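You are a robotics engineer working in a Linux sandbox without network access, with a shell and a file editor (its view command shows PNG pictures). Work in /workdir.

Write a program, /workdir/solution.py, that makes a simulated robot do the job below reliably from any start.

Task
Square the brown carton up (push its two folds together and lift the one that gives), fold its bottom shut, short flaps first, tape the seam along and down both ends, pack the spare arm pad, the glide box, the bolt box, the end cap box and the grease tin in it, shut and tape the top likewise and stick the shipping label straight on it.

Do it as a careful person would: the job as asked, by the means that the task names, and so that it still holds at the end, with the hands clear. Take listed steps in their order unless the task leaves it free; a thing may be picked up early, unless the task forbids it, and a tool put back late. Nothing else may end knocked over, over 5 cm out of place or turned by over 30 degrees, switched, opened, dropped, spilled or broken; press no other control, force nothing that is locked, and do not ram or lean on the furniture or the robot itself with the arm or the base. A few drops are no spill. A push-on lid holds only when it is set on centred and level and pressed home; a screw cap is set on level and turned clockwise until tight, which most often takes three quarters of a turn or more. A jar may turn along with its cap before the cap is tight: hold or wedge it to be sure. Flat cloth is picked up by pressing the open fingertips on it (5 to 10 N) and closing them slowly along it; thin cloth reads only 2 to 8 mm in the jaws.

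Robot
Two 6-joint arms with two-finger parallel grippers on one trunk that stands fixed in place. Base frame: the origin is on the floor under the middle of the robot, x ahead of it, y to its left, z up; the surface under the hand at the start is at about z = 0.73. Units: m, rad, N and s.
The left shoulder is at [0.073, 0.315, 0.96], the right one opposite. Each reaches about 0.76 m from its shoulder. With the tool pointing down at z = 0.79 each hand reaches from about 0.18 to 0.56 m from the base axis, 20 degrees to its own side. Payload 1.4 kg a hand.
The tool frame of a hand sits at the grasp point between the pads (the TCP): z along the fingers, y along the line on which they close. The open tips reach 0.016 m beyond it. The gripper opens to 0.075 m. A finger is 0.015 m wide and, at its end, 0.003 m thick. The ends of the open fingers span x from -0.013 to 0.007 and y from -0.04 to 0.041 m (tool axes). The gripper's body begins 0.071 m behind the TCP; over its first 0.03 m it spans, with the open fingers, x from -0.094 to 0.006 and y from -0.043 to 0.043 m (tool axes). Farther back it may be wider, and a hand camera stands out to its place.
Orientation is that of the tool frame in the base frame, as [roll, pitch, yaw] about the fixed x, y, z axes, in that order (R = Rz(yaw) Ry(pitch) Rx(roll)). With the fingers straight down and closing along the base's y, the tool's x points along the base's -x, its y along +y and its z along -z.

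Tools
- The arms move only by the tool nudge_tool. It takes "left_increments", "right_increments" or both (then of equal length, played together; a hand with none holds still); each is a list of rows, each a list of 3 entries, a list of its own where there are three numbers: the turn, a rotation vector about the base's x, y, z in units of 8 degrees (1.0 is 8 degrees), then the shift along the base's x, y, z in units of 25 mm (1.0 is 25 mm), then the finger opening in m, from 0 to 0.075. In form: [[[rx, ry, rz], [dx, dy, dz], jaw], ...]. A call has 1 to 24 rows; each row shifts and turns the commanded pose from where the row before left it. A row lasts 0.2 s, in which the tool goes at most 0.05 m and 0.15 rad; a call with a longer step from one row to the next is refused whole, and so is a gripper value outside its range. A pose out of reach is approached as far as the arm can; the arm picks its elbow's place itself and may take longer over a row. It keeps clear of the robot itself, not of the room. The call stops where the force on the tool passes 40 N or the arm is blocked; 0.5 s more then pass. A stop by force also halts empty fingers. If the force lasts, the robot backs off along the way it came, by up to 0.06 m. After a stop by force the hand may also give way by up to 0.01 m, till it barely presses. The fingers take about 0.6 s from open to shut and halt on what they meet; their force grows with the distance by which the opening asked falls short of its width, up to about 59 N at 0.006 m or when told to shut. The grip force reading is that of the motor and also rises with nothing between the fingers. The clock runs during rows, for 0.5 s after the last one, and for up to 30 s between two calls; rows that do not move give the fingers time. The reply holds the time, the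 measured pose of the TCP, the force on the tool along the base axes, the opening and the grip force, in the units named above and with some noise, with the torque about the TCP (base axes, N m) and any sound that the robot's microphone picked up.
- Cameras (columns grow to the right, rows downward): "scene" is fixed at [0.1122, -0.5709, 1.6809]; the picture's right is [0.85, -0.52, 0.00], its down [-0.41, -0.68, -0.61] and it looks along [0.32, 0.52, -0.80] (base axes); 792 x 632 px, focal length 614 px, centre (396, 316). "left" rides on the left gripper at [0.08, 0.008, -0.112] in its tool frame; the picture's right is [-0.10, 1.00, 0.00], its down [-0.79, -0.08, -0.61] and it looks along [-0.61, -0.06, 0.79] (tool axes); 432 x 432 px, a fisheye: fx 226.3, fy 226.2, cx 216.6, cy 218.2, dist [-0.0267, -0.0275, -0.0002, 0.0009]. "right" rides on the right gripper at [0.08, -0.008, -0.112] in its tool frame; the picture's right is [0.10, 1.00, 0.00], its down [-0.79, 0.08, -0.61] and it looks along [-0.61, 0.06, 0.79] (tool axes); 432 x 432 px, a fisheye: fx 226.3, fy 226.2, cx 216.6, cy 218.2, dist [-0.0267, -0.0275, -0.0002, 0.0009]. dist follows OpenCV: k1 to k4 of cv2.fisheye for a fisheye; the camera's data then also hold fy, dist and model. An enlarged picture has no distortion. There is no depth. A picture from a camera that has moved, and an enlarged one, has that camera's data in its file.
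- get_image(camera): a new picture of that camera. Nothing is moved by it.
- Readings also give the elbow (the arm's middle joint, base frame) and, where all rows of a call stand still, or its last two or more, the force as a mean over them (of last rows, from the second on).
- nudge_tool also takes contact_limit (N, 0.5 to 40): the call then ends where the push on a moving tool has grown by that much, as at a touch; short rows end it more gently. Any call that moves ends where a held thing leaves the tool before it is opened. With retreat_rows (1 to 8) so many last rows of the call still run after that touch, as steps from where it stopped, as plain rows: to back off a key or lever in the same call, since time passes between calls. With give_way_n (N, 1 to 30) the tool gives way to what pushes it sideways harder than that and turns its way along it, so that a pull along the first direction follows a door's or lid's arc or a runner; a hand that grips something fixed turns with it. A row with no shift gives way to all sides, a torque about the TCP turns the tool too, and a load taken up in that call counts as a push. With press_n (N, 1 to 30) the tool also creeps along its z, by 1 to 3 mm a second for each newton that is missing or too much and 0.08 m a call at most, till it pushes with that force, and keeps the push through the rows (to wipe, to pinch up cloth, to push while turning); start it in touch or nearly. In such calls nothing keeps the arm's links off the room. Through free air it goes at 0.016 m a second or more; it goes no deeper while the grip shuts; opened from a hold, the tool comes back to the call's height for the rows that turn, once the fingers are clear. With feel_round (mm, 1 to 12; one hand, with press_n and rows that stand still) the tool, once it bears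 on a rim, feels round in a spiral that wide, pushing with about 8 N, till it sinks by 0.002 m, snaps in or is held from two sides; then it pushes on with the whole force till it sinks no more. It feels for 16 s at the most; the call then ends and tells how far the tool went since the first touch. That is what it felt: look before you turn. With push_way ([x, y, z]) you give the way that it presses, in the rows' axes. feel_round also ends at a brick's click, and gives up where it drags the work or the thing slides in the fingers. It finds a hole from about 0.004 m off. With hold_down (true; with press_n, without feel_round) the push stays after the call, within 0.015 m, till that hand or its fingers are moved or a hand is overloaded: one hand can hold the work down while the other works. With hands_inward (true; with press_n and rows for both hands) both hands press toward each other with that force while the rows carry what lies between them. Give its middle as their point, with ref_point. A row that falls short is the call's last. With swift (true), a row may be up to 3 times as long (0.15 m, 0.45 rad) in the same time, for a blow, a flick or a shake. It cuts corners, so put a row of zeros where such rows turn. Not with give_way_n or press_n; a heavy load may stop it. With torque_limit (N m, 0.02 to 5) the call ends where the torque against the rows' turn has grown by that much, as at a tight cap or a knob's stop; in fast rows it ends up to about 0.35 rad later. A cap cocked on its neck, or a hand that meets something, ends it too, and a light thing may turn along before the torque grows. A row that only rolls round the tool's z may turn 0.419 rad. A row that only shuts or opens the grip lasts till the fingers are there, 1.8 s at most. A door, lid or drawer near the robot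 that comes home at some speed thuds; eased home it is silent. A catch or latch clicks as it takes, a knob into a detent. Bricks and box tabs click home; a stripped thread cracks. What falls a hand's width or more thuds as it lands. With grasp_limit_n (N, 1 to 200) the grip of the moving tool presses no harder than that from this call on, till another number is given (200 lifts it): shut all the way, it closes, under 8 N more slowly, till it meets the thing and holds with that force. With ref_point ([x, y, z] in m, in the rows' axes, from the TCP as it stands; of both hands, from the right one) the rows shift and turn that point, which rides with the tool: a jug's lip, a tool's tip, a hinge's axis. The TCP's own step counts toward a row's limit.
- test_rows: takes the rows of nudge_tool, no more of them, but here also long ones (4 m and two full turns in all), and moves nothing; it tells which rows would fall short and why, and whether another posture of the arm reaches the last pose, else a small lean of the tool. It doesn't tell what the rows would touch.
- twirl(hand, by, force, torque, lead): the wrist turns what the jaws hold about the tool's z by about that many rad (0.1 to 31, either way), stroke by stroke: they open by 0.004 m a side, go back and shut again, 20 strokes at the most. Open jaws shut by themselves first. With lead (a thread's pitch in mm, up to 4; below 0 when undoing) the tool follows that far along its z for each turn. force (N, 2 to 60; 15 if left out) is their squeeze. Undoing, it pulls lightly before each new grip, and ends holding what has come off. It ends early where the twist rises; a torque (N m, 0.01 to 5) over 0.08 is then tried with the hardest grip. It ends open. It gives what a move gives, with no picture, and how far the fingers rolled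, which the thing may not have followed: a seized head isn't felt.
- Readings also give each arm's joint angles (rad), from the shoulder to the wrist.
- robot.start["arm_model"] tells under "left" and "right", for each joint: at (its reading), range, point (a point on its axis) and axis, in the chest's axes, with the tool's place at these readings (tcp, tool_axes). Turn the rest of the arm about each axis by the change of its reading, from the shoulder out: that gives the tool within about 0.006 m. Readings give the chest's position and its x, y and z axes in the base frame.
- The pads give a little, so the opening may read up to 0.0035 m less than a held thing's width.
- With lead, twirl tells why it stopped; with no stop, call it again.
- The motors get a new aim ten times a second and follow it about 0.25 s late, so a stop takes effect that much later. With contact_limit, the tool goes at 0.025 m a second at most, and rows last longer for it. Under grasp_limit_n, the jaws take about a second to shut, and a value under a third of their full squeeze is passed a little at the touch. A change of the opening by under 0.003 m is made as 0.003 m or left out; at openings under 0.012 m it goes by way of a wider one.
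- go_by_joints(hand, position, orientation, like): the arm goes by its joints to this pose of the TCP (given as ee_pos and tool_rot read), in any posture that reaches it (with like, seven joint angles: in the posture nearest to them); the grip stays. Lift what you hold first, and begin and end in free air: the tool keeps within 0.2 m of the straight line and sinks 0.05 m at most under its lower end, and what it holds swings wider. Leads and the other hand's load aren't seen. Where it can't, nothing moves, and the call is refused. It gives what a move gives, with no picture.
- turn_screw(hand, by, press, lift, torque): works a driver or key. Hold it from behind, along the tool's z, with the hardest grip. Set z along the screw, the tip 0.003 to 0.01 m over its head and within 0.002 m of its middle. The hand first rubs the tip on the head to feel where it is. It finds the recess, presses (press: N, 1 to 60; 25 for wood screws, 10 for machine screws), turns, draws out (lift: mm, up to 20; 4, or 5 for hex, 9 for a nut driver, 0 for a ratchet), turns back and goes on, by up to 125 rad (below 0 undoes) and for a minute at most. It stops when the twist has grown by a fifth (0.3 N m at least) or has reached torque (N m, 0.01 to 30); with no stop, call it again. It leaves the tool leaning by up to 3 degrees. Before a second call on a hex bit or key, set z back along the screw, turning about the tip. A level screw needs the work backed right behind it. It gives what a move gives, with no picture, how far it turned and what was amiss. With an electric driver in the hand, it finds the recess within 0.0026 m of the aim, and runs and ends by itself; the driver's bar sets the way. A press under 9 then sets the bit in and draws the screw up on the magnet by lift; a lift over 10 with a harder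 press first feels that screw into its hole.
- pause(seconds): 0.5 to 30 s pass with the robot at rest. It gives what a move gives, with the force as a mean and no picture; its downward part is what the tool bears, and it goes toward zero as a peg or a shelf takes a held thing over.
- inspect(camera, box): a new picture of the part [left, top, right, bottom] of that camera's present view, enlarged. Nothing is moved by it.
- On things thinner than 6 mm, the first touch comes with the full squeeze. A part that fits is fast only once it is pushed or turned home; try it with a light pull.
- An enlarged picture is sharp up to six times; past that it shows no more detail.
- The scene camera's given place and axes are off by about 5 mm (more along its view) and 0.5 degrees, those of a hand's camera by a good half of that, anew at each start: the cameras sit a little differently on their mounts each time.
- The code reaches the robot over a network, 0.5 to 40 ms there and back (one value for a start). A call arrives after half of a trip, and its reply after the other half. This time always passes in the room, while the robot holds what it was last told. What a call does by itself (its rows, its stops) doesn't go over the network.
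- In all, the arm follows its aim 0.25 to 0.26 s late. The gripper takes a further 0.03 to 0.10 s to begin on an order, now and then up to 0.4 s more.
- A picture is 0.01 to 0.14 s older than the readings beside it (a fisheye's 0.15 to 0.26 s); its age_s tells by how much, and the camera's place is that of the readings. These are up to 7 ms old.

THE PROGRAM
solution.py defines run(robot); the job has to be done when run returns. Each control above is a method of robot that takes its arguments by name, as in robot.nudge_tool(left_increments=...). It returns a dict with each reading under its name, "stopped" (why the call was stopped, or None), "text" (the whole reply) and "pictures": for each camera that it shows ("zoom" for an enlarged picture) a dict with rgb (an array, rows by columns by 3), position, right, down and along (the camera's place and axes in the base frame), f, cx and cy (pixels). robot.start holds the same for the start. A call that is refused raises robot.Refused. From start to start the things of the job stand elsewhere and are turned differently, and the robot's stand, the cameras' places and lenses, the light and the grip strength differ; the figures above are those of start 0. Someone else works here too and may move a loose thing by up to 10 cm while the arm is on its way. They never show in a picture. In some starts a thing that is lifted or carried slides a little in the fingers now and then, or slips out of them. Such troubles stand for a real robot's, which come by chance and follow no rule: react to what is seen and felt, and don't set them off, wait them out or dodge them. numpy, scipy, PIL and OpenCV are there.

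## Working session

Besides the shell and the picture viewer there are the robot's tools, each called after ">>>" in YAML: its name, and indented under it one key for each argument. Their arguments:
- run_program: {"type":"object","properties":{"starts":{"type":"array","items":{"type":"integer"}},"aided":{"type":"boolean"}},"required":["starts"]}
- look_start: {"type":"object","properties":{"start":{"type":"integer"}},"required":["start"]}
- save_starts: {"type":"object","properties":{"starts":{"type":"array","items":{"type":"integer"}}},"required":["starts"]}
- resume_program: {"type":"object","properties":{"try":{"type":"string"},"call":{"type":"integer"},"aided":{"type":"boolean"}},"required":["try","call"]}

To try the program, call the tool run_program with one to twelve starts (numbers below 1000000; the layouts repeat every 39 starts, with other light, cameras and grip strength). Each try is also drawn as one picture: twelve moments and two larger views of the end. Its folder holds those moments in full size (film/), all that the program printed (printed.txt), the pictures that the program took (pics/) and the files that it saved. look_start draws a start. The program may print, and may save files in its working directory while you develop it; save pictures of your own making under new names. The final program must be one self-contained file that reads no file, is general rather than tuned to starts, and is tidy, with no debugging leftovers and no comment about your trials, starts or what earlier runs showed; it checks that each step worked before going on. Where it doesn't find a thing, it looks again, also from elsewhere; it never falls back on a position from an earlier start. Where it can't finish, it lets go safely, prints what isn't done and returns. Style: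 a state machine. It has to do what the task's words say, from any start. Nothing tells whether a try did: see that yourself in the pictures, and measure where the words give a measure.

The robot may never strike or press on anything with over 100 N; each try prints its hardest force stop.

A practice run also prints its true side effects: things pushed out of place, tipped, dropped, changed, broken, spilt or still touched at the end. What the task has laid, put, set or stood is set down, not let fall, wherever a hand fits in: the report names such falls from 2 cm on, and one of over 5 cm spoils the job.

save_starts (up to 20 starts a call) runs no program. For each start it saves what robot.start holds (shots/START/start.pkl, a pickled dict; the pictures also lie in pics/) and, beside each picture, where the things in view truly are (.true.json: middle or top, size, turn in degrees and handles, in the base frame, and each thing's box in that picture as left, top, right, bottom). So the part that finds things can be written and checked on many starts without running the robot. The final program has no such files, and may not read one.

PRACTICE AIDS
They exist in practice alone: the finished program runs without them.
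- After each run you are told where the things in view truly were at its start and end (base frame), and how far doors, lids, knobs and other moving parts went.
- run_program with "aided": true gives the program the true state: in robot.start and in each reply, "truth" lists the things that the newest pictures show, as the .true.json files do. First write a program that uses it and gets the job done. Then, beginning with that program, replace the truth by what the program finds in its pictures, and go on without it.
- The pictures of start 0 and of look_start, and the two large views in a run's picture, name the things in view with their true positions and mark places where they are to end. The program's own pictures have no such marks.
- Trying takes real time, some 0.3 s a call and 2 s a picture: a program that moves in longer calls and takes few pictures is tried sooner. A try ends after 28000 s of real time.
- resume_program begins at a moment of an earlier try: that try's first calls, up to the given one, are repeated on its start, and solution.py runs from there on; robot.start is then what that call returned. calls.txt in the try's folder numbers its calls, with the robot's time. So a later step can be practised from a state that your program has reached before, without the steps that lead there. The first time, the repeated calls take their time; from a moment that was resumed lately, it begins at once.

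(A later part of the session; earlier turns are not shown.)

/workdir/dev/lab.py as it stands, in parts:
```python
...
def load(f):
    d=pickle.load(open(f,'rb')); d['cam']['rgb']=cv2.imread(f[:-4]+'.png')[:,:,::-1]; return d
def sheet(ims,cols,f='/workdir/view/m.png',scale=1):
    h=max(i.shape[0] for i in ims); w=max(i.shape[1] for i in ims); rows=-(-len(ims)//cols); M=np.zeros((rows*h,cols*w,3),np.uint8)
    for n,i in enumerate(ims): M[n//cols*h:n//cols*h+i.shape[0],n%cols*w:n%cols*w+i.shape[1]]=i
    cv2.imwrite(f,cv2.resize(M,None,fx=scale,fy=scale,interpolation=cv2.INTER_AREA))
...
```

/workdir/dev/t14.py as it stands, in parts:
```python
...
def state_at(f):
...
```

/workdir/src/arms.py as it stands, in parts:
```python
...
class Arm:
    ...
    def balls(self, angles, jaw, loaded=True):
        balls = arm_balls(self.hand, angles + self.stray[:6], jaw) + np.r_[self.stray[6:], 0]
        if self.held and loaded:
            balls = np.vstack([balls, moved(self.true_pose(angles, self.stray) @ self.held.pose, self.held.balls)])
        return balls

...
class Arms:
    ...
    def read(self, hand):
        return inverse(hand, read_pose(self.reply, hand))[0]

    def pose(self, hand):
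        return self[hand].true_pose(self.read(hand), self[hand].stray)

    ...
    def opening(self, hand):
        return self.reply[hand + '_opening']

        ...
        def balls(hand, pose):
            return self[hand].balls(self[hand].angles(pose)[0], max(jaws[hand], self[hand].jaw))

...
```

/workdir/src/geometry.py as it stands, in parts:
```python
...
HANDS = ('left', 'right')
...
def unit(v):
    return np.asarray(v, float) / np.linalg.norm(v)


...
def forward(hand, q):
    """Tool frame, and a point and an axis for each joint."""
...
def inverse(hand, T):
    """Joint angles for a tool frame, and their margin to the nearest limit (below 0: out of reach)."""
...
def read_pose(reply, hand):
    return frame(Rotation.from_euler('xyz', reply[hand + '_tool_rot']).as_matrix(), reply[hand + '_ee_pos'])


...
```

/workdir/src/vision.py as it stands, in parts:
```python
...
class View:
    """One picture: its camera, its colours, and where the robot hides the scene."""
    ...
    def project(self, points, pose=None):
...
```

```bash
cd /workdir && R=073_start2 dev/l fetch_board 200 | head -80; cat src/shapes.py
```

```text
# ---------------------------------------------------------------- the things, as boxes and discs

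TABLE, BOARD = 0.73, 0.012
LENGTH, WIDTH, CARD, FLAP, SLOT = 0.24, 0.17, 0.004, 0.086, 0.007
CREASES = (0.051, 0.047)
ROLLER, ROLLER_RADIUS = vec(0.1415, -0.0505, 0.002), 0.012
GREY, BROWN, WOOD, AMBER, RED, BLUE, GREEN, BLACK, WHITE = range(9)
LYING, ON_FLAPS, ON_BOTTOM = range(3)

Part = namedtuple('Part', 'pose half colour disc')


def box(pose, size, colour):
    return Part(pose, np.asarray(size, float) / 2, colour, False)


def disc(pose, diameter, height, colour):
    return Part(pose, vec(diameter, diameter, height) / 2, colour, True)


def placed(pose, parts):
    return [part._replace(pose=pose @ part.pose) for part in parts]


def level(x, y, yaw, z=TABLE):
    return frame(rot(yaw * Z), (x, y, z))


def heading(pose):
    return np.arctan2(pose[1, 0], pose[0, 0])


def slid(pose, x):
    """A pose shifted by x[:2] on the table and turned by x[2] about its own upright."""
    return shift(x[0], x[1], 0) @ turn(x[2] * Z, pose[:3, 3]) @ pose


# Each thing's frame lies under it, on what it stands on; the gun's lies in its middle, with x toward its nose.
SHAPES = {
    'order board': [box(shift(0, 0, BOARD / 2), (0.34, 0.2, BOARD), WOOD)],
    'packing board': [box(shift(0, 0, BOARD / 2), (0.34, 0.28, BOARD), WOOD)],
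    'spare arm pad': [box(shift(0, 0, 0.012), (0.158, 0.047, 0.023), BLACK)],
    'glide box': [box(shift(0, 0, 0.019), (0.075, 0.05, 0.038), BLUE)],
    'bolt box': [box(shift(0, 0, 0.015), (0.06, 0.04, 0.03), RED)],
    'end cap box': [box(shift(0, 0, 0.017), (0.055, 0.04, 0.034), AMBER)],
    'grease tin': [disc(shift(0, 0, 0.015), 0.052, 0.03, GREEN)],
    'feeder': [box(shift(0, 0, 0.037), (0.106, 0.119, 0.074), BLACK)],
    'label': [box(np.eye(4), (0.114, 0.076, 0.001), WHITE)],
    'gun': [disc(shift(0.036, 0.0095, 0.002), 0.107, 0.047, AMBER), disc(shift(0.036, 0.0095, 0.006), 0.072, 0.04, RED),
            box(shift(-0.089, -0.016, 0.001), (0.125, 0.02, 0.027), RED), disc(shift(ROLLER), 0.024, 0.047, AMBER),
            disc(shift(ROLLER + 0.001 * Z), 0.022, 0.05, BLACK),
            box(shift(0.1137, 0.0007, 0.002) @ turn(-49.6 * DEG * Z), (0.114, 0.001, 0.047), AMBER)],
}
GUN_HEIGHT, LABEL_ON_FEEDER = 0.029, shift(-0.031, 0, 0.075)


def wall_frames(opening):
    """The frames of the front, left, back and right wall: x along the tube, y along the wall, z inward.

    They are given from the tube's middle, with y toward the left wall and z toward the back wall."""
    rise = WIDTH * vec(0, -np.cos(opening), np.sin(opening))
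    corners = np.array([-LENGTH * Y - rise, LENGTH * Y - rise, LENGTH * Y + rise, -LENGTH * Y + rise]) / 2
    frames = []
    for a, b in zip(corners, np.roll(corners, -1, 0)):
        along = unit(b - a)
        inward = vec(0, -along[2], along[1])
        frames.append(frame(np.column_stack([X, along, inward]), (a + b) / 2 - inward * CARD / 2))
    return frames


class Carton(namedtuple('Carton', 'place stance opening flaps')):
    """The carton. Its place lies on the table, under the front wall when it lies and else under its middle, with y
    along the long walls. The flaps' angles are those of the end that faces the robot or faces up."""

    def middle(self):
        if self.stance == LYING:
            return self.place @ shift(0, 0, CARD / 2) @ inv(wall_frames(self.opening)[0])
        height = CREASES[0] + (FLAP if self.stance == ON_FLAPS else CARD)
        return self.place @ shift(0, 0, height) @ turn(np.pi / 2 * Y)

    def centre(self):
        """The standing carton's middle, with z up."""
        return raised(self.place, self.middle()[2, 3] - TABLE)

    def parts(self):
        parts, far_end = [], np.pi / 2 if self.stance == ON_BOTTOM else 0.0
        for i, wall in enumerate(wall_frames(self.opening)):
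            span, crease = (LENGTH, WIDTH)[i % 2], CREASES[i % 2]
            parts.append(box(wall, (2 * crease, span, CARD), BROWN))
            for end, angle in ((-1, self.flaps[i]), (1, far_end)):
                hinge = wall @ shift(end * crease, 0, CARD / 2) @ turn(-end * angle * Y)
                parts.append(box(hinge @ shift(end * FLAP / 2, 0, -CARD / 2), (FLAP, span - SLOT, CARD), BROWN))
        return placed(self.middle(), parts)


def clearance(balls, parts):
    """The least gap between any of the balls and any of the parts."""
    if not parts:
        return 1.0
    poses, half = np.array([part.pose for part in parts]), np.array([part.half for part in parts])
    local = np.einsum('pji,pbj->pbi', poses[:, :3, :3], balls[:, :3] - poses[:, None, :3, 3])
    beyond = np.abs(local) - half[:, None]
    discs = np.array([part.disc for part in parts])
    beyond[discs, :, 0] = np.hypot(local[discs, :, 0], local[discs, :, 1]) - half[discs, :1]
    beyond[discs, :, 1] = -1
    return (np.linalg.norm(np.maximum(beyond, 0), axis=2) + np.minimum(beyond.max(2), 0) - balls[:, 3]).min()
```

```bash
cd /workdir && for s in 2 5 19; do echo "#### $s"; awk '/fetch_board/{f=1} f' runs/073_start$s/log.txt | cut -c1-230 | head -60; done
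```

```text
#### 2
321 == fetch_board t=456
322 find met [0.86] order board at 0.669 0.292 0.729 4 err 2.3 1.2 -0.8 mm 0.2 deg
326 carton met [0.60] at 0.411 -0.051 43 open 90 flaps -0/0/-4/2 err [1.9 2.5 2.6] -0.4 tilt -0 open 89.6 bot 90/93/90/92 top 1/-0/0/-0
332   haul lag [0. 1. 0. 2.] pull [0. 0. 0. 0.]
333   haul lag [ 0. 0. -0. 2.] pull [0. 0. 0. 0.1]
334   haul lag [ 2. -1. -0. 3.] pull [ 0. 0.1 -0. 0.3]
340 carton met [0.58] at 0.376 0.009 53 open 90 flaps -0/1/-3/1 err [1.5 2.2 2.7] 0.2 tilt 0 open 89.6 bot 90/92/90/92 top 1/-0/0/-0
344 find met [0.58] order board at 0.668 0.293 0.730 4 err 0.7 2.4 0.5 mm 0.1 deg
347   haul lag [-23. -0.] pull [0. 0.]
348   haul lag [-17. 1.] pull [-2.1 -0. ]
349   haul lag [-7. -0.] pull [-3.6 0.1]
350   haul lag [-2. -2.] pull [-4.3 0. ]
351    ! nudge_tool {'stopped': 'stopped in row 3 (left hand): the force on the tool passed its limit at 84 N (the readings are from after the stop); the commanded pose is now the measured o
352    TROUBLE fetch_board stopped in row 3 (left hand): the force on the tool passed its limit at 84 N (the readings are from after the stop); the commanded pose is now the measured one T[0.374 0.006 0.782] a[0.00 0.00 1.00] b-12
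359 find met [0.29 0.72] order board at 0.582 0.290 0.730 4 err 0.7 0.8 -0.3 mm 0.6 deg
363 find met [0.69] order board at 0.583 0.291 0.730 3 err 0.7 1.7 -0.3 mm 0.2 deg
366   haul lag [-23. 1.] pull [0. 0.]
367   haul lag [-20. 1.] pull [-2.1 0.1]
368   haul lag [-8. -1.] pull [-3.9 0.2]
369   haul lag [-0. -4.] pull [-4.6 0.1]
370   haul lag [51. -7.] pull [-4.7 -0.3]
371   haul lag [10. 2.] pull [-0.1 -0.9]
372   haul lag [-1. 5.] pull [ 0.9 -0.7]
373   haul lag [-2. 5.] pull [ 0.8 -0.3]
377 find met [0.31 0.76] order board at 0.498 0.290 0.729 2 err 0.8 0.9 -1.0 mm 0.2 deg
378    TROUBLE fetch_board the order board didn't follow T[0.374 0.006 0.782] a[0.00 0.00 1.00] b-127 tilt -0 open 89.6 bot 90/92/90/92 top 1/-0/0/-0 F [ 0 0 -3] [-1 -1 8]
#### 5
342 == fetch_board t=469
343 find met [0.91] order board at 0.615 0.318 0.729 -0 err -0.5 0.6 -0.7 mm 0.1 deg
347 carton met [0.69] at 0.411 -0.042 51 open 90 flaps 2/-1/-1/1 err [-0.7 1.6 2.6] -0.2 tilt 0 open 89.1 bot 90/93/90/93 top 1/0/-0/-0
353   haul lag [ 1. 0. 2. -1.] pull [0. 0. 0. 0.]
354   haul lag [ 1. -2. -1. -1.] pull [ 0.1 0. 0.2 -0.1]
355   haul lag [ 1. -2. 0. -1.] pull [ 0.2 -0.1 0.2 -0.1]
361 carton met [0.76] at 0.375 0.039 53 open 90 flaps 2/-1/1/2 err [0. 0. 2.7] 0.0 tilt -0 open 89.1 bot 90/93/90/93 top 1/0/-0/-0
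365 find met [0.68] order board at 0.615 0.319 0.729 -1 err -0.1 1.9 -0.7 mm -0.4 deg
368   haul lag [-23. 1.] pull [0. 0.]
369   haul lag [-17. -0.] pull [-2.1 0.1]
370   haul lag [-6. -1.] pull [-3.6 0.1]
371   haul lag [ 7. -1.] pull [-4.1 0. ]
372   haul lag [25. -1.] pull [-3.5 -0.1]
373   haul lag [20. 1.] pull [-1.3 -0.2]
374   haul lag [6. 1.] pull [ 0.5 -0.1]
375   haul lag [2. 3.] pull [ 1.1 -0. ]
379 find met [0.55] order board at 0.432 0.322 0.729 -0 err -102.0 1.7 -1.0 mm -0.2 deg
379 == pack t=508
382 find met [0.31 0.66] spare arm pad at 0.439 0.326 0.738 90 err -0.4 5.3 -4.5 mm -0.2 deg
385 find met [0.52] spare arm pad at 0.438 0.325 0.738 90 err -1.4 5.1 -4.1 mm 0.4 deg
386    down75 l dp [-4 1 0] F [ 0.2 -0. 0. ] jaw 75.1
389    down75 l dp [2 0 3] F [ 0.1 0.2 -1.6] jaw 75.1
392    grip l dp [-1 0 0] F [ 0. 0.1 -0.1] jaw 49.9
396 held met [0.57] moved [-2.7 1.4 -3.4] turned [-0. 0.9 0.4] spare arm pad at 0.396 0.066 0.951 142 err 0.5 0.1 0.8 mm -0.4 deg
396 carton met [0.57] at 0.373 0.039 54 open 90 flaps 2/0/-0/2 err [-1.9 0.4 2.9] 0.2 tilt -0 open 89.1 bot 90/93/90/92 top 1/0/-0/-0
403    ! nudge_tool {'the left forearm leant on something, up to 6 N': ''}
403    set l dp [ 11 -10 11] F [-1. 1.2 -3.2] jaw 49.9
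404    ! nudge_tool {'the left forearm leant on something, up to 7 N': ''}
405    ! nudge_tool {'the left forearm leant on something, up to 7 N': ''}
406 find met [0.52] spare arm pad at 0.403 0.057 0.738 143 err -5.2 2.3 -0.1 mm 0.5 deg
407 == pack t=545
410 find met [0.00 0.46] glide box at 0.652 0.280 0.741 -90 err 2.6 0.1 -1.3 mm 0.3 deg
413 find met [0.32 0.33] glide box at 0.655 0.277 0.744 -91 err 6.2 -2.1 1.6 mm -0.9 deg
414    down75 l dp [-43 -1 -31] F [-3.7 -0.2 -0.7] jaw 75.1
415    TROUBLE pack the jaws don't get round the glide box T[0.375 0.040 0.782] a[-0.00 -0.00 1.00] b-127 tilt 0 open 89.1 bot 90/90/90/90 top 1/-1/-0/-0 F [-4 0 -1] [ 2 1 -5]
422 find met [0.41 0.44] glide box at 0.646 0.278 0.745 -89 err 4.1 -0.1 3.1 mm 1.1 deg
423    down75 l dp [-36 -4 -31] F [-2.9 0.2 -0.5] jaw 75.1
424    TROUBLE pack the jaws don't get round the glide box T[0.375 0.040 0.782] a[-0.00 -0.00 1.00] b-127 tilt 0 open 89.1 bot 90/90/90/90 top 1/-1/-0/-0 F [-3 0 -1] [0 0 1]
#### 19
319 == fetch_board t=448
320 find met [0.84] order board at 0.482 0.450 0.729 -8 err -2.3 2.4 -1.2 mm -0.2 deg
324 carton met [0.66] at 0.407 0.043 60 open 90 flaps 1/0/0/1 err [0.2 3.4 2.7] -0.8 tilt -0 open 90.4 bot 90/92/90/92 top 1/0/0/0
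330   haul lag [ 4. -1. 2. -1.] pull [0. 0. 0. 0.]
331   haul lag [ 1. -2. 1. -1.] pull [ 0.3 -0.1 0.2 -0.1]
337 carton met [0.72] at 0.374 0.040 53 open 90 flaps 1/1/0/2 err [-0.4 2.7 2.7] -0.5 tilt -0 open 90.4 bot 90/92/90/92 top 1/0/0/0
341 find met [0.92] order board at 0.482 0.450 0.729 -8 err -3.1 2.4 -0.8 mm -0.1 deg
344   haul lag [-20. -0.] pull [0. 0.]
345   haul lag [-23. -5.] pull [-1.8 -0. ]
346   haul lag [-21. -5.] pull [-3.9 -0.5]
347   haul lag [-18. -4.] pull [-5.8 -1. ]
348   haul lag [-5. -2.] pull [-7.4 -1.3]
352 find met [0.68] order board at 0.454 0.452 0.728 -8 err -2.3 1.1 -1.5 mm 1.0 deg
352 == pack t=484
355 find met [0.76] spare arm pad at 0.549 0.438 0.742 81 err -1.4 2.1 -0.6 mm 0.3 deg
356    down75 l dp [ 0 -1 3] F [-0.2 0.2 0.8] jaw 75.0
359    down75 l dp [-3 -4 0] F [0.3 0.6 0.3] jaw 75.0
362    grip l dp [ 4 -1 0] F [-0.4 0.3 0.2] jaw 50.1
366 held met [0.45 0.45 0.34 0.17 0.22] moved [-1.1 0.8 -7.1] turned [-0. -5.6 0.3] spare arm pad at 0.399 0.062 0.955 -38 err 4.5 3.7 5.9 mm 0.3 deg
366 carton met [0.48] at 0.376 0.045 53 open 90 flaps 2/1/1/1 err [2. 7.2 2.9] -0.2 tilt -0 open 90.4 bot 90/92/90/92 top 1/0/0/0
371    ! nudge_tool {'the left forearm leant on something, up to 8 N': ''}
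372    ! nudge_tool {'the left forearm leant on something, up to 9 N': ''}
373    ! nudge_tool {'the left forearm leant on something, up to 12 N': ''}
374    ! nudge_tool {'stopped': 'stopped in row 5 (left hand): the arm was blocked (forearm on something outside); the commanded pose is now the measured one', 'the left forearm leant on som
375    TROUBLE pack stopped in row 5 (left hand): the arm was blocked (forearm on something outside); the commanded pose is now the measured one T[0.376 0.036 0.786] a[0.03 -0.02 1.00] b-127 tilt -2 open 90.4 bot 90/92/90/91 top 1
384 held met [0.50] moved [-0. -0.2 0.4] turned [ 0. -0.2 -0.1] spare arm pad at 0.396 0.072 0.950 -38 err 3.3 2.8 5.7 mm 0.2 deg
384 carton met [0.55] at 0.380 0.045 56 open 90 flaps 3/1/-1/1 err [-1. 3.7 2.9] -0.2 tilt -0 open 90.4 bot 90/92/90/91 top 1/-1/-0/-0
390    ! nudge_tool {'the left forearm leant on something, up to 6 N': ''}
391    ! nudge_tool {'the left forearm leant on something, up to 9 N': ''}
392    ! nudge_tool {'the left forearm leant on something, up to 11 N': ''}
392    set l dp [ 19 -12 21] F [-2.1 1.3 -7. ] jaw 49.8
393    ! nudge_tool {'stopped': 'stopped in row 5 (left hand): the arm was blocked (forearm on something outside); the commanded pose is now the measured one', 'the left forearm leant on som
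394    TROUBLE pack stopped in row 5 (left hand): the arm was blocked (forearm on something outside); the commanded pose is now the measured one T[0.384 0.040 0.790] a[0.05 -0.04 1.00] b-124 tilt -4 open 90.3 bot 90/90/90/90 top 1
395    ! nudge_tool {'the left forearm leant on something, up to 4 N': ''}
396    ! nudge_tool {'the left forearm leant on something, up to 9 N': ''}
```

```bash
cd /workdir && ls runs/073_start19/film runs/073_start19/pics | tail -40; cat runs/073_start19/calls.txt | sed -n 368,378p | cut -c1-300; dev/p 073_start19 520 3 f8 f9 f10 f11 f7 f6
```

```text
355_right.json
355_right.png
356_zoom.json
356_zoom.png
358_zoom.json
358_zoom.png
359_left.json
359_left.png
360_right.json
360_right.png
372_zoom.json
372_zoom.png
373_left.json
373_left.png
374_right.json
374_right.png
377_zoom.json
377_zoom.png
378_left.json
378_left.png
389_zoom.json
389_zoom.png
390_left.json
390_left.png
392_zoom.json
392_zoom.png
393_left.json
393_left.png
403_zoom.json
403_zoom.png
404_left.json
404_left.png
414_zoom.json
414_zoom.png
422_zoom.json
422_zoom.png
423_left.json
423_left.png
434_zoom.json
434_zoom.png
368 507.6 s nudge_tool
369 508.7 s nudge_tool
370 510.8 s nudge_tool
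371 512.8 s nudge_tool
372 513.9 s nudge_tool
373 515.0 s nudge_tool
374 517.0 s nudge_tool
375 517.0 s inspect
376 517.9 s nudge_tool
377 519.7 s nudge_tool
378 521.6 s nudge_tool
```

View /workdir/view/m.png

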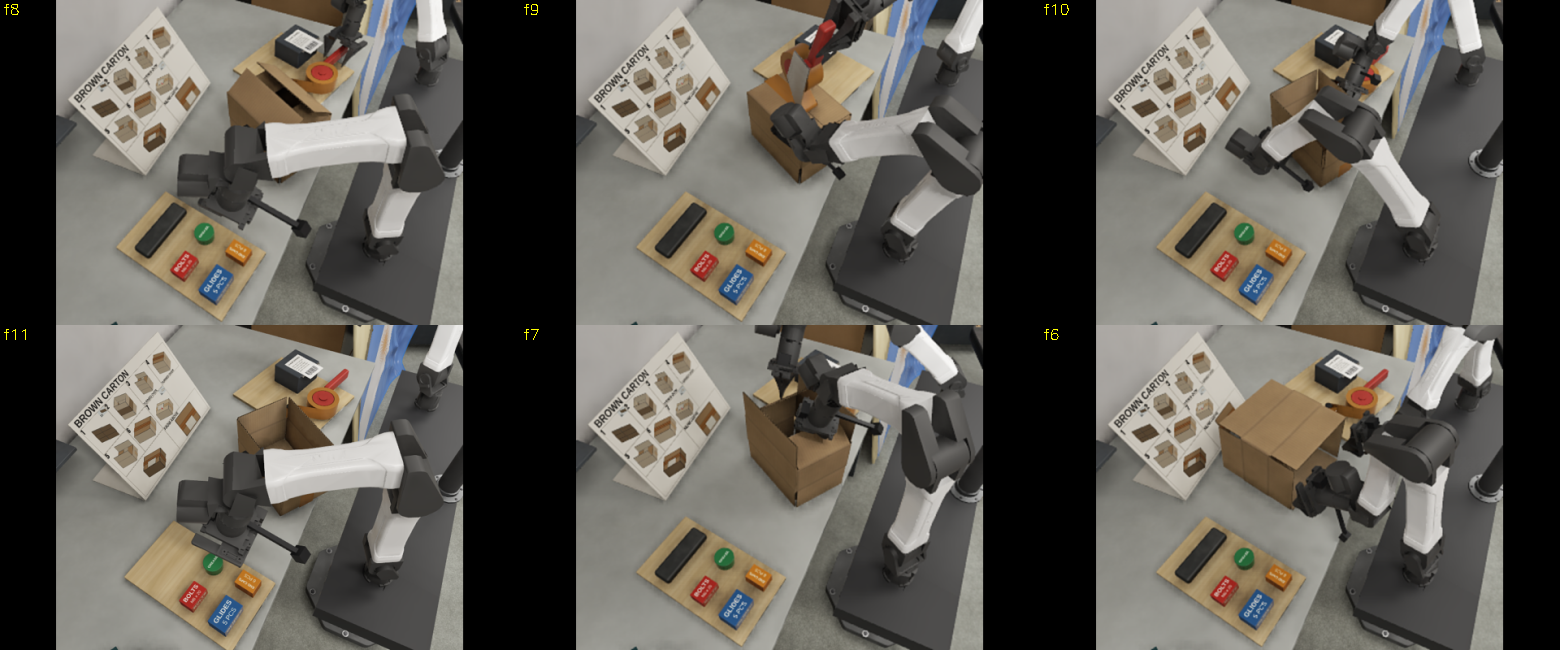

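```bash
cd /workdir && ls runs/073_start19/pics/*.png | tail -12; ls runs/073_start5/pics/*.png | tail -22;  dev/p 073_start19 700 2 414 434
```

```text
runs/073_start19/pics/377_zoom.png
runs/073_start19/pics/378_left.png
runs/073_start19/pics/389_zoom.png
runs/073_start19/pics/390_left.png
runs/073_start19/pics/392_zoom.png
runs/073_start19/pics/393_left.png
runs/073_start19/pics/403_zoom.png
runs/073_start19/pics/404_left.png
runs/073_start19/pics/414_zoom.png
runs/073_start19/pics/422_zoom.png
runs/073_start19/pics/423_left.png
runs/073_start19/pics/434_zoom.png
runs/073_start5/pics/398_zoom.png
runs/073_start5/pics/399_left.png
runs/073_start5/pics/400_right.png
runs/073_start5/pics/403_zoom.png
runs/073_start5/pics/404_left.png
runs/073_start5/pics/417_zoom.png
runs/073_start5/pics/418_left.png
runs/073_start5/pics/420_zoom.png
runs/073_start5/pics/421_left.png
runs/073_start5/pics/424_zoom.png
runs/073_start5/pics/425_left.png
runs/073_start5/pics/435_zoom.png
runs/073_start5/pics/436_left.png
runs/073_start5/pics/447_left.png
runs/073_start5/pics/450_zoom.png
runs/073_start5/pics/451_left.png
runs/073_start5/pics/453_zoom.png
runs/073_start5/pics/454_left.png
runs/073_start5/pics/456_zoom.png
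runs/073_start5/pics/462_zoom.png
runs/073_start5/pics/463_left.png
runs/073_start5/pics/466_zoom.png
```

View /workdir/view/m.png

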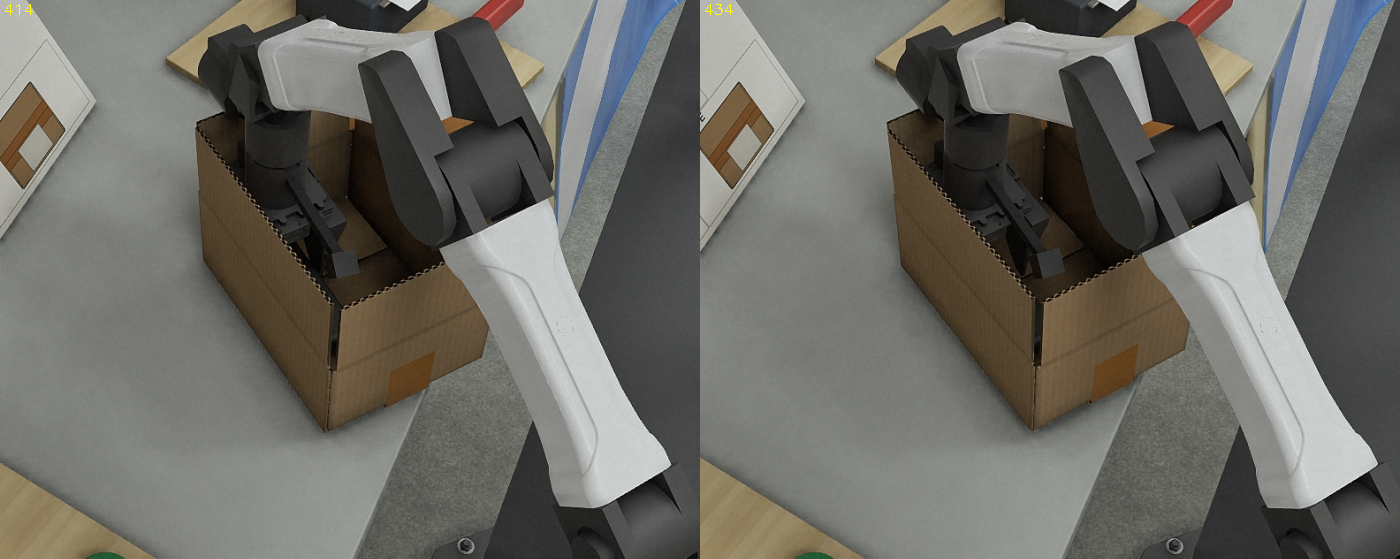

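```bash
cd /workdir && sed -n 60,120p src/geometry.py; cat dev/lab.py; cat dev/t14.py | head -40; cat dev/spy.py | head -150
```

```text
    """Tool frame at p with the fingers along z and the camera side toward x."""
    z = unit(z)
    x = unit(x - np.dot(x, z) * z)
    return frame(np.column_stack([x, np.cross(z, x), z]), p)


def blend(A, B, s):
    return frame(rot(s * rotvec(B[:3, :3] @ A[:3, :3].T)) @ A[:3, :3], A[:3, 3] + s * (B[:3, 3] - A[:3, 3]))


def forward(hand, q):
    """Tool frame, and a point and an axis for each joint."""
    e, n = vec(np.cos(q[0]), np.sin(q[0]), 0), vec(-np.sin(q[0]), np.cos(q[0]), 0)
    way = lambda a: np.sin(a) * e + np.cos(a) * Z
    shoulder = SHOULDER[hand] + SHOULDER_OUT * e
    elbow = shoulder + UPPER_ARM * way(q[1])
    wrist = elbow + FOREARM * way(q[1] + q[2] - FOREARM_BEND)
    d, m = way(q[1] + q[2] + q[3]), way(q[1] + q[2] + q[3] + np.pi / 2)
    knuckle = wrist + WRIST_LINK * d
    z = np.cos(q[4]) * d + np.sin(q[4]) * n
    y = np.cos(q[4]) * n - np.sin(q[4]) * d
    x, y = np.cos(q[5]) * m + np.sin(q[5]) * y, np.cos(q[5]) * y - np.sin(q[5]) * m
    T = frame(np.column_stack([x, y, z]), knuckle + HAND_LENGTH * z + FINGER_OFFSET * x)
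    return T, np.array([SHOULDER[hand], shoulder, elbow, wrist, knuckle, knuckle]), np.array([Z, n, n, n, -m, z])


def inverse(hand, T):
    """Joint angles for a tool frame, and their margin to the nearest limit (below 0: out of reach)."""
    x, z = T[:3, 0], T[:3, 2]
    k = T[:3, 3] - HAND_LENGTH * z - FINGER_OFFSET * x - SHOULDER[hand]
    pan = np.arctan2(k[1], k[0])
    e, n = vec(np.cos(pan), np.sin(pan), 0), vec(-np.sin(pan), np.cos(pan), 0)
    side = np.arcsin(np.clip(z @ n, -1, 1))
    pitch = (np.arctan2(z @ e, z[2]) + 1.0) % (2 * np.pi) - 1.0
    d, m = np.sin(pitch) * e + np.cos(pitch) * Z, np.cos(pitch) * e - np.sin(pitch) * Z
    roll = np.arctan2(x @ (np.cos(side) * n - np.sin(side) * d), x @ m)
    r, h = k @ e - SHOULDER_OUT - WRIST_LINK * np.sin(pitch), k[2] - WRIST_LINK * np.cos(pitch)
    c = (r * r + h * h - UPPER_ARM ** 2 - FOREARM ** 2) / (2 * UPPER_ARM * FOREARM)
    bend = np.arccos(np.clip(c, -1, 1))
    lift = np.arctan2(r, h) - np.arctan2(FOREARM * np.sin(bend), UPPER_ARM + FOREARM * np.cos(bend))
    q = vec(pan, lift, bend + FOREARM_BEND, pitch - lift - bend - FOREARM_BEND, side, roll)
    return q, min((q - JOINT_LOW).min(), (JOINT_HIGH - q).min(), 2.5 * (0.985 - c))


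def read_pose(reply, hand):
    return frame(Rotation.from_euler('xyz', reply[hand + '_tool_rot']).as_matrix(), reply[hand + '_ee_pos'])


def pieces_between(A, B, length, angle):
    """In how many pieces the way between two poses must be cut to keep each within a length and an angle."""
    longest = max(np.linalg.norm((B - A)[:3, 3]) / length, np.linalg.norm(rotvec(B[:3, :3] @ A[:3, :3].T)) / angle)
    return max(1, int(np.ceil(longest - 1e-6)))


def poke(p, z, x=-X):
    """Tool frame with the fingertips at p."""
    return tool(np.asarray(p) - TIP * unit(z), z, x)


def raised(pose, height):
    return shift(0, 0, height) @ pose
import sys,os,glob,pickle,json,time
MODULES=('geometry','shapes','body','vision','arms','eyes','poses','job')
for f in MODULES:
    if os.path.exists('/workdir/src/%s.py'%f): exec(compile(open('/workdir/src/%s.py'%f).read(),'/workdir/src/%s.py'%f,'exec'))
exec(open('/workdir/dev/common.py').read())
def load(f):
    d=pickle.load(open(f,'rb')); d['cam']['rgb']=cv2.imread(f[:-4]+'.png')[:,:,::-1]; return d
def sheet(ims,cols,f='/workdir/view/m.png',scale=1):
    h=max(i.shape[0] for i in ims); w=max(i.shape[1] for i in ims); rows=-(-len(ims)//cols); M=np.zeros((rows*h,cols*w,3),np.uint8)
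    for n,i in enumerate(ims): M[n//cols*h:n//cols*h+i.shape[0],n%cols*w:n%cols*w+i.shape[1]]=i
    cv2.imwrite(f,cv2.resize(M,None,fx=scale,fy=scale,interpolation=cv2.INTER_AREA))
def which(d):
    if d['cam'].get('model')!='fisheye': return 'scene'
    return min(HANDS,key=lambda h:np.linalg.norm(vec(*d['cam']['position'])-apply(read_pose(d['last'],h),[0.08,0,-0.112])))
def start_of(n): return pickle.load(open('/workdir/shots/%s/start.pkl'%n,'rb'))
class Fake:
    class Refused(Exception): pass
    def __init__(s,n): s.start=start_of(n)
def note(*a,**k): pass
def peek(*a): return 0
say=note
exec(open('/workdir/dev/lab.py').read())
def note(tag,met=None,**k): METS.append(np.round(met,2))
def state_at(f):
  R=os.path.dirname(f)+'/'; n=int(R.split('start')[1][:-1]); d=pickle.load(open(f,'rb')); st=d['state']
  j=Job(Fake(n%39 if n%39<20 else 0)); E=j.eyes; E.__dict__.update(st['eyes']); E.carton=Carton(*st['carton'])
  for h in HANDS: j.arms[h].__dict__.update(st['arms'][h]); j.arms[h].held=st['held'][h] and Held(*st['held'][h])
  js=[(g,json.load(open(g))) for g in sorted(glob.glob(R+'pics/*.json')) if 'true' not in g]; V=[]
  for cam,call,meta,reply in d['views']:
    g=min(js,key=lambda g:np.abs(np.subtract(g[1]['position'],meta['position'])).sum()+abs(g[1]['f']-meta['f'])+abs(g[1]['cx']-meta['cx'])+abs(g[1]['age_s']-meta['age_s']))[0]
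    rgb=cv2.imread(g[:-5]+'.png')[:,:,::-1]; j.arms.reply=dict(reply); V.append(E.view_of(cam,dict(meta,rgb=rgb))); V[-1].rgb=rgb
  return j,V,st
if __name__=='__main__':
 for f in sorted(glob.glob('/workdir/runs/0[67][1689]*/n*_carton.pkl'))[int(sys.argv[1])::2]:
  st=pickle.load(open(f,'rb'))['state']; c=Carton(*st['carton'])
  if c.stance!=ON_FLAPS or c.flaps[1]<1 or len(pickle.load(open(f,'rb'))['views'])<3 or st['held']['right']: continue
  j,V,st=state_at(f); METS=[]; t=time.time(); long=c.flaps[0]>0.15 or c.flaps[2]>0.15
  if long: j.eyes.carton=c._replace(flaps=vec(50,90,50,90)*DEG)
  a=j.eyes.find_flaps(V,[0,2] if long else [1,3],(10,30,50) if long else (10,50,90))
  print(f[14:-11],'LS'[1-long],(j.eyes.carton.flaps/DEG).round(),'true',[round(st['box'][2].get((w,-1),-99)) for w in WALLS],*METS,'%.1fs'%(time.time()-t),flush=True)

# ---------------------------------------------------------------- dev only
import pickle, time, base64
np.set_printoptions(precision=1, suppress=True, linewidth=200)
class Spy:
    def __init__(s, robot):
        s.robot, s.start, s.Refused, s.n, s.truth, s.shots = robot, robot.start, robot.Refused, 0, {}, []
        s.log = open('log.txt', 'w'); s.box = None; s.gauge = np.eye(4); s.marks = {}; s.clock = 0
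        s.take(robot.start)
    def take(s, r):
        s.now = r.get('truth') or []
        for t in s.now: s.truth[t['name']] = t
        if s.now: s.box = truth_carton(s.now, s.box)
    def __getattr__(s, name):
        def call(**kw):
            s.n += 1; r = getattr(s.robot, name)(**kw); s.clock = r.get('clock', s.clock)
            if name in ('get_image', 'inspect'): s.take(r)
            odd = {k: v for k, v in r.items() if not (k.startswith(('left_', 'right_', 'chest')) or 'stops so far' in k or 'joints allow' in k or 'times; it' in k or k in ('text', 'clock', 'pictures', 'truth', 'taken', 'arm_model')) and v is not None}
            if odd and not QUIET(odd): log('   !', name, str(odd)[:170])
            return r
        return call
QUIET = lambda odd: False
def log(*a): print(SPY.n, *a, file=SPY.log, flush=True)
def fmt(v):
    if isinstance(v, float): return '%.2f' % v
    if isinstance(v, (list, tuple)): return '[' + ' '.join(map(fmt, v)) + ']'
    if isinstance(v, dict): return '{' + ' '.join(k[:1] + ':' + fmt(x) for k, x in v.items()) + '}'
    return ' '.join(str(v).split())
def true_text():
    if not SPY.box: return ''
    K, th, fl = SPY.box; K = SPY.gauge @ K
    ends = ['/'.join('%.0f' % fl[w, e] if (w, e) in fl else '?' for w in WALLS) for e in (-1, 1)]
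    return 'T[%.3f %.3f %.3f] a[%.2f %.2f %.2f] b%.0f tilt %.0f open %.1f bot %s top %s' % (*K[:3, 3], *K[:3, 0], np.arctan2(-K[0, 1], K[1, 1]) / DEG, np.arcsin(K[2, 1]) / DEG, th / DEG, *ends)
def state_of():
    j = SPY.job; plain = lambda o: {k: v for k, v in o.__dict__.items() if k not in ('robot', 'arms', 'eyes', 'arm', 'scene', 'reply', 'held', 'carton')}
    return dict(job=plain(j), eyes=plain(j.eyes), arms={h: plain(j.arms[h]) for h in HANDS}, held={h: j.arms[h].held and tuple(j.arms[h].held) for h in HANDS},
                carton=j.eyes.carton and tuple(j.eyes.carton), n=SPY.n, gauge=SPY.gauge, box=SPY.box, truth=SPY.truth, reply={k: v for k, v in j.arms.reply.items() if k not in ('pictures', 'text', 'truth')})
def restore(j, st):
    j.__dict__.update(st['job']); j.eyes.__dict__.update(st['eyes']); j.eyes.carton = st['carton'] and Carton(*st['carton'])
    for h in HANDS: j.arms[h].__dict__.update(st['arms'][h]); j.arms[h].held = st['held'][h] and Held(*st['held'][h])
def note(tag, views=None, carton=None, thing=None, **kw):
    text = ' '.join(k + ' ' + fmt(v) for k, v in kw.items())
    if tag == 'survey' and SPY.box:
        E = SPY.job.eyes; SPY.gauge = E.carton.middle() @ inv(SPY.box[0]); SPY.gauge = slid(np.eye(4), (*SPY.gauge[:2, 3], heading(SPY.gauge)))
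        text += ' gauge ' + off(E.carton.middle(), SPY.box[0]); P = _true_poses(SPY.truth.values())
        text += ''.join(' | %s %.0f %.0f %.0f' % (n[:5], *((E.things[n] - SPY.gauge @ P[n])[:2, 3] * 1000), 0 if 'tin' in n else ((heading(E.things[n]) - heading(SPY.gauge @ P[n])) / DEG + 90) % 180 - 90) for n in P)
    if carton:
        M = carton.middle(); text += ' at %.3f %.3f %.0f open %.0f flaps %s' % (*carton.place[:2, 3], heading(carton.place) / DEG, carton.opening / DEG, '/'.join('%.0f' % a for a in carton.flaps / DEG))
        if SPY.box:
            K = SPY.gauge @ SPY.box[0]; text += ' err %s %.1f ' % (fmt((M - K)[:3, 3] * 1000), ((np.arctan2(M[1, 1], M[0, 1]) - np.arctan2(K[1, 1], K[0, 1])) / DEG + 90) % 180 - 90) + true_text()[true_text().index('tilt'):]
    if thing:
        name, pose = thing; P = _true_poses(SPY.truth.values()); text += ' ' + name + ' at %.3f %.3f %.3f %.0f' % (*pose[:3, 3], heading(pose) / DEG) + (' err ' + fmt(off(pose, SPY.gauge @ P[name])) if name in P else '')
    log(tag, text)
    if views:
        pickle.dump(dict(state=state_of(), found=carton and tuple(carton), thing=thing, views=[(v.camera, v.call, v.meta, v.reply) for v in views]), open('n%04d_%s.pkl' % (SPY.n, tag.replace(' ', '_')), 'wb'))
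def say(tag, *hands):
    A = SPY.job.arms
    for h in hands or HANDS:
        T, C = A.pose(h), A[h].goal
        log('  ', tag, h[0], 'dp', fmt(((T - C)[:3, 3] * 1000).round().astype(int)), 'F', fmt(A.force(h)), 'jaw %.1f' % (1000 * A.opening(h)))
def peek(tag, radius=0.27):
    E = SPY.job.eyes
    if not SPY.box: log('  ', tag); return 0
    E.overlook(SPY.box[0][:3, 3], radius); log('  ', tag, true_text(), 'F', *[fmt(SPY.job.arms.force(h).round().astype(int)) for h in HANDS]); return SPY.box[1] / DEG
def mark(state):
    SPY.marks[state] = pickle.loads(pickle.dumps(dict(state_of(), state=state))); pickle.dump(SPY.marks, open('marks.pkl', 'wb')); log('== %s t=%.0f' % (state, SPY.clock))
    return None if state == STOP else state
_view_of = Eyes.view_of
def view_of(self, camera, picture):
    v = _view_of(self, camera, picture); v.call = SPY.n; v.meta = {k: x for k, x in picture.items() if k != 'rgb'}
    v.reply = {k: x for k, x in self.arms.reply.items() if k.startswith(('left_', 'right_'))}; return v
Eyes.view_of = view_of
def spy(job, state):
    global SPY
    SPY = Spy(job.arms.robot); SPY.job = job; job.arms.robot = job.eyes.robot = SPY
    if STATE:
        restore(job, STATE); SPY.n, SPY.gauge, SPY.box, state = STATE['n'], STATE['gauge'], STATE['box'], STATE['state']; SPY.truth = dict(STATE['truth'], **SPY.truth)
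    return job, state
_eyes_init = Eyes.__init__
def eyes_init(self, robot, arms):
    if STATE: robot.start['pictures'] = {c: dict(m, rgb=np.zeros(m['shape'], np.uint8)) for c, m in METAS.items()}
    _eyes_init(self, robot, arms)
Eyes.__init__ = eyes_init
```

```bash
cd /workdir && sed -n 1,25p src/geometry.py | grep -n "=" ; cat dev/common.py | grep -n "^def "; cat > dev/t20.py <<'E'
__name__='x'
exec(open('/workdir/dev/t14.py').read())
ims=[]
for f in sys.argv[1:]:
  j,V,st=state_at(f); v=V[0]; im=np.ascontiguousarray(v.rgb[:,:,::-1]).copy()
  for h in HANDS:
    q=j.arms.read(h); B=j.arms[h].balls(q,j.arms.opening(h),False)
    T,p,a=forward(h,q+j.arms[h].stray[:6])
    for b in B[8:]:
      u=v.project(b[:3])[0]; r=b[3]*v.focal[0]/np.linalg.norm(b[:3]-v.pose[:3,3]); cv2.circle(im,tuple(int(x) for x in u),int(r),(0,255,0),1,cv2.LINE_AA)
    k=p[4]+j.arms[h].stray[6:]
    for s in np.arange(-0.1,0.101,0.02): cv2.circle(im,tuple(int(x) for x in v.project(k+s*a[4])[0]),2,(0,0,255) if s>0.001 else (255,0,0),-1)
  ims.append(cv2.resize(im,(760,760*im.shape[0]//im.shape[1])))
sheet(ims,2)
E
python3 dev/t20.py runs/073_start19/n0366_held.pkl runs/073_start5/n0396_held.pkl
```

```text
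9:HANDS = ('left', 'right')
10:SIDE = {'left': 1, 'right': -1}
11:X, Y, Z = np.eye(3)
12:DEG = np.pi / 180
13:SHOULDER = {'left': np.array([0.06, 0.3, 0.96]), 'right': np.array([0.06, -0.3, 0.96])}
14:SHOULDER_OUT, UPPER_ARM, FOREARM, FOREARM_BEND = 0.02, 0.264, 0.2522, 0.2402
15:WRIST_LINK, HAND_LENGTH, FINGER_OFFSET, TIP = 0.074, 0.1662, 0.044, 0.016
16:JOINT_LOW = np.array([-2.5, -1.536, 0.035, -1.536, -1.536, -2.059])
17:JOINT_HIGH = np.array([2.5, 2.059, 3.054, 1.536, 1.536, 2.059])
3:def truth_carton(things, old=None):
23:def true_poses(things):
29:def off(A,B,period=180): return '%5.1f %5.1f %5.1f mm %4.1f deg'%(*(A-B)[:3,3]*1000,((heading(A)-heading(B))/DEG+period/2)%period-period/2)
30:def draw(view,rgb,parts,k=1,col=(0,255,0),im=None,others=[]):
39:def true_poses(things):
49:def true_poses(things):
```

View /workdir/view/m.png

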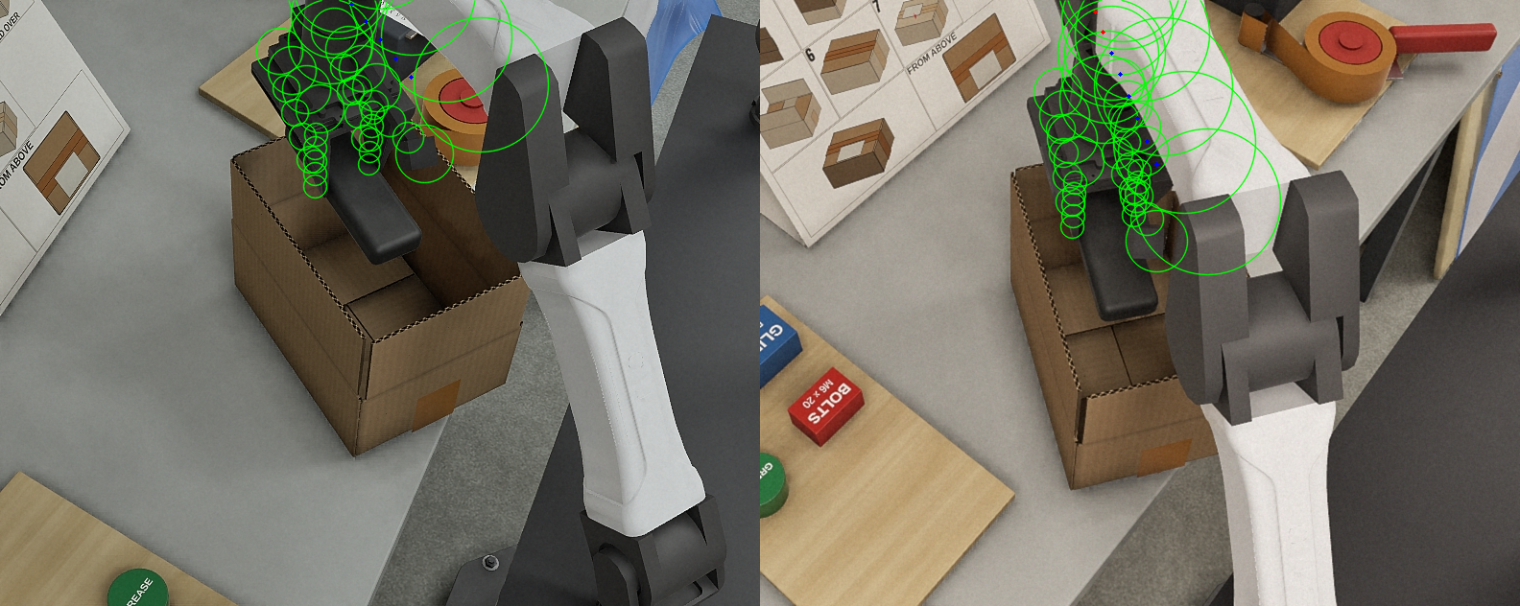

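```bash
cd /workdir && cat > dev/t21.py <<'E'
__name__='x'
exec(open('/workdir/dev/t14.py').read())
ims=[]
for f in sorted(glob.glob('runs/073_start*/n*.pkl')):
  d=pickle.load(open(f,'rb'))
  if 'survey' in f or not any(c=='scene' for c,*_ in d['views']): continue
  cam,call,meta,reply=d['views'][0]
  v=View(dict(meta,rgb=np.zeros((8,8,3),np.uint8)))
  for h in HANDS:
    q=inverse(h,read_pose(reply,h))[0]; T,p,a=forward(h,q); u=v.project(p[4])[0]; ray=unit(p[4]-v.pose[:3,3]); W,H=2*0+792,632
    if 130<u[0]<520 and 130<u[1]<480: ims.append((abs(ray@a[4]),abs(ray@T[:3,2]),f,h))
ims.sort(key=lambda t:t[0]+t[1]*0.7); print(*ims[:8],sep='\n'); out=[]
for _,_,f,h in ims[:6]:
    j,V,st=state_at(f); v=V[0]; j.arms.reply=dict(pickle.load(open(f,'rb'))['views'][0][3]); im=np.ascontiguousarray(v.rgb[:,:,::-1]).copy(); im=np.clip(im*2.0,0,255).astype(np.uint8); im=cv2.resize(im,None,fx=2,fy=2)
    q=j.arms.read(h); T,p,a=forward(h,q+j.arms[h].stray[:6]); k=p[4]+j.arms[h].stray[6:]
    for s in np.arange(-0.1,0.101,0.02): cv2.circle(im,tuple(int(2*x) for x in v.project(k+s*a[4])[0]),3,(0,0,255) if s>0.001 else (255,0,0),-1)
    for s in np.arange(0.02,0.101,0.02): cv2.circle(im,tuple(int(2*x) for x in v.project(k+s*T[:3,2])[0]),3,(0,255,0),-1)
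    u=(2*v.project(k)[0]).astype(int); out.append(im[max(u[1]-250,0):u[1]+250,max(u[0]-250,0):u[0]+250])
sheet(out,3)
E
python3 dev/t21.py
```

```text
(np.float64(0.02048479729060487), np.float64(0.8850616110157599), 'runs/073_start19/n0303_carton.pkl', 'left')
(np.float64(0.06989911248574318), np.float64(0.8443893664053458), 'runs/073_start2/n0182_carton.pkl', 'left')
(np.float64(0.03459849560581451), np.float64(0.9455798505310061), 'runs/073_start19/n0341_find.pkl', 'left')
(np.float64(0.09179432752846309), np.float64(0.8690997229479736), 'runs/073_start19/n0324_carton.pkl', 'left')
(np.float64(0.05760194316301338), np.float64(0.9529170943039637), 'runs/073_start5/n0247_carton.pkl', 'left')
(np.float64(0.05760194316301338), np.float64(0.9529170943039637), 'runs/073_start5/n0247_held.pkl', 'left')
(np.float64(0.1432291538102946), np.float64(0.8434300525769004), 'runs/073_start19/n0199_carton.pkl', 'left')
(np.float64(0.06178653628572125), np.float64(0.9830395250384367), 'runs/073_start5/n0222_carton.pkl', 'left')
```

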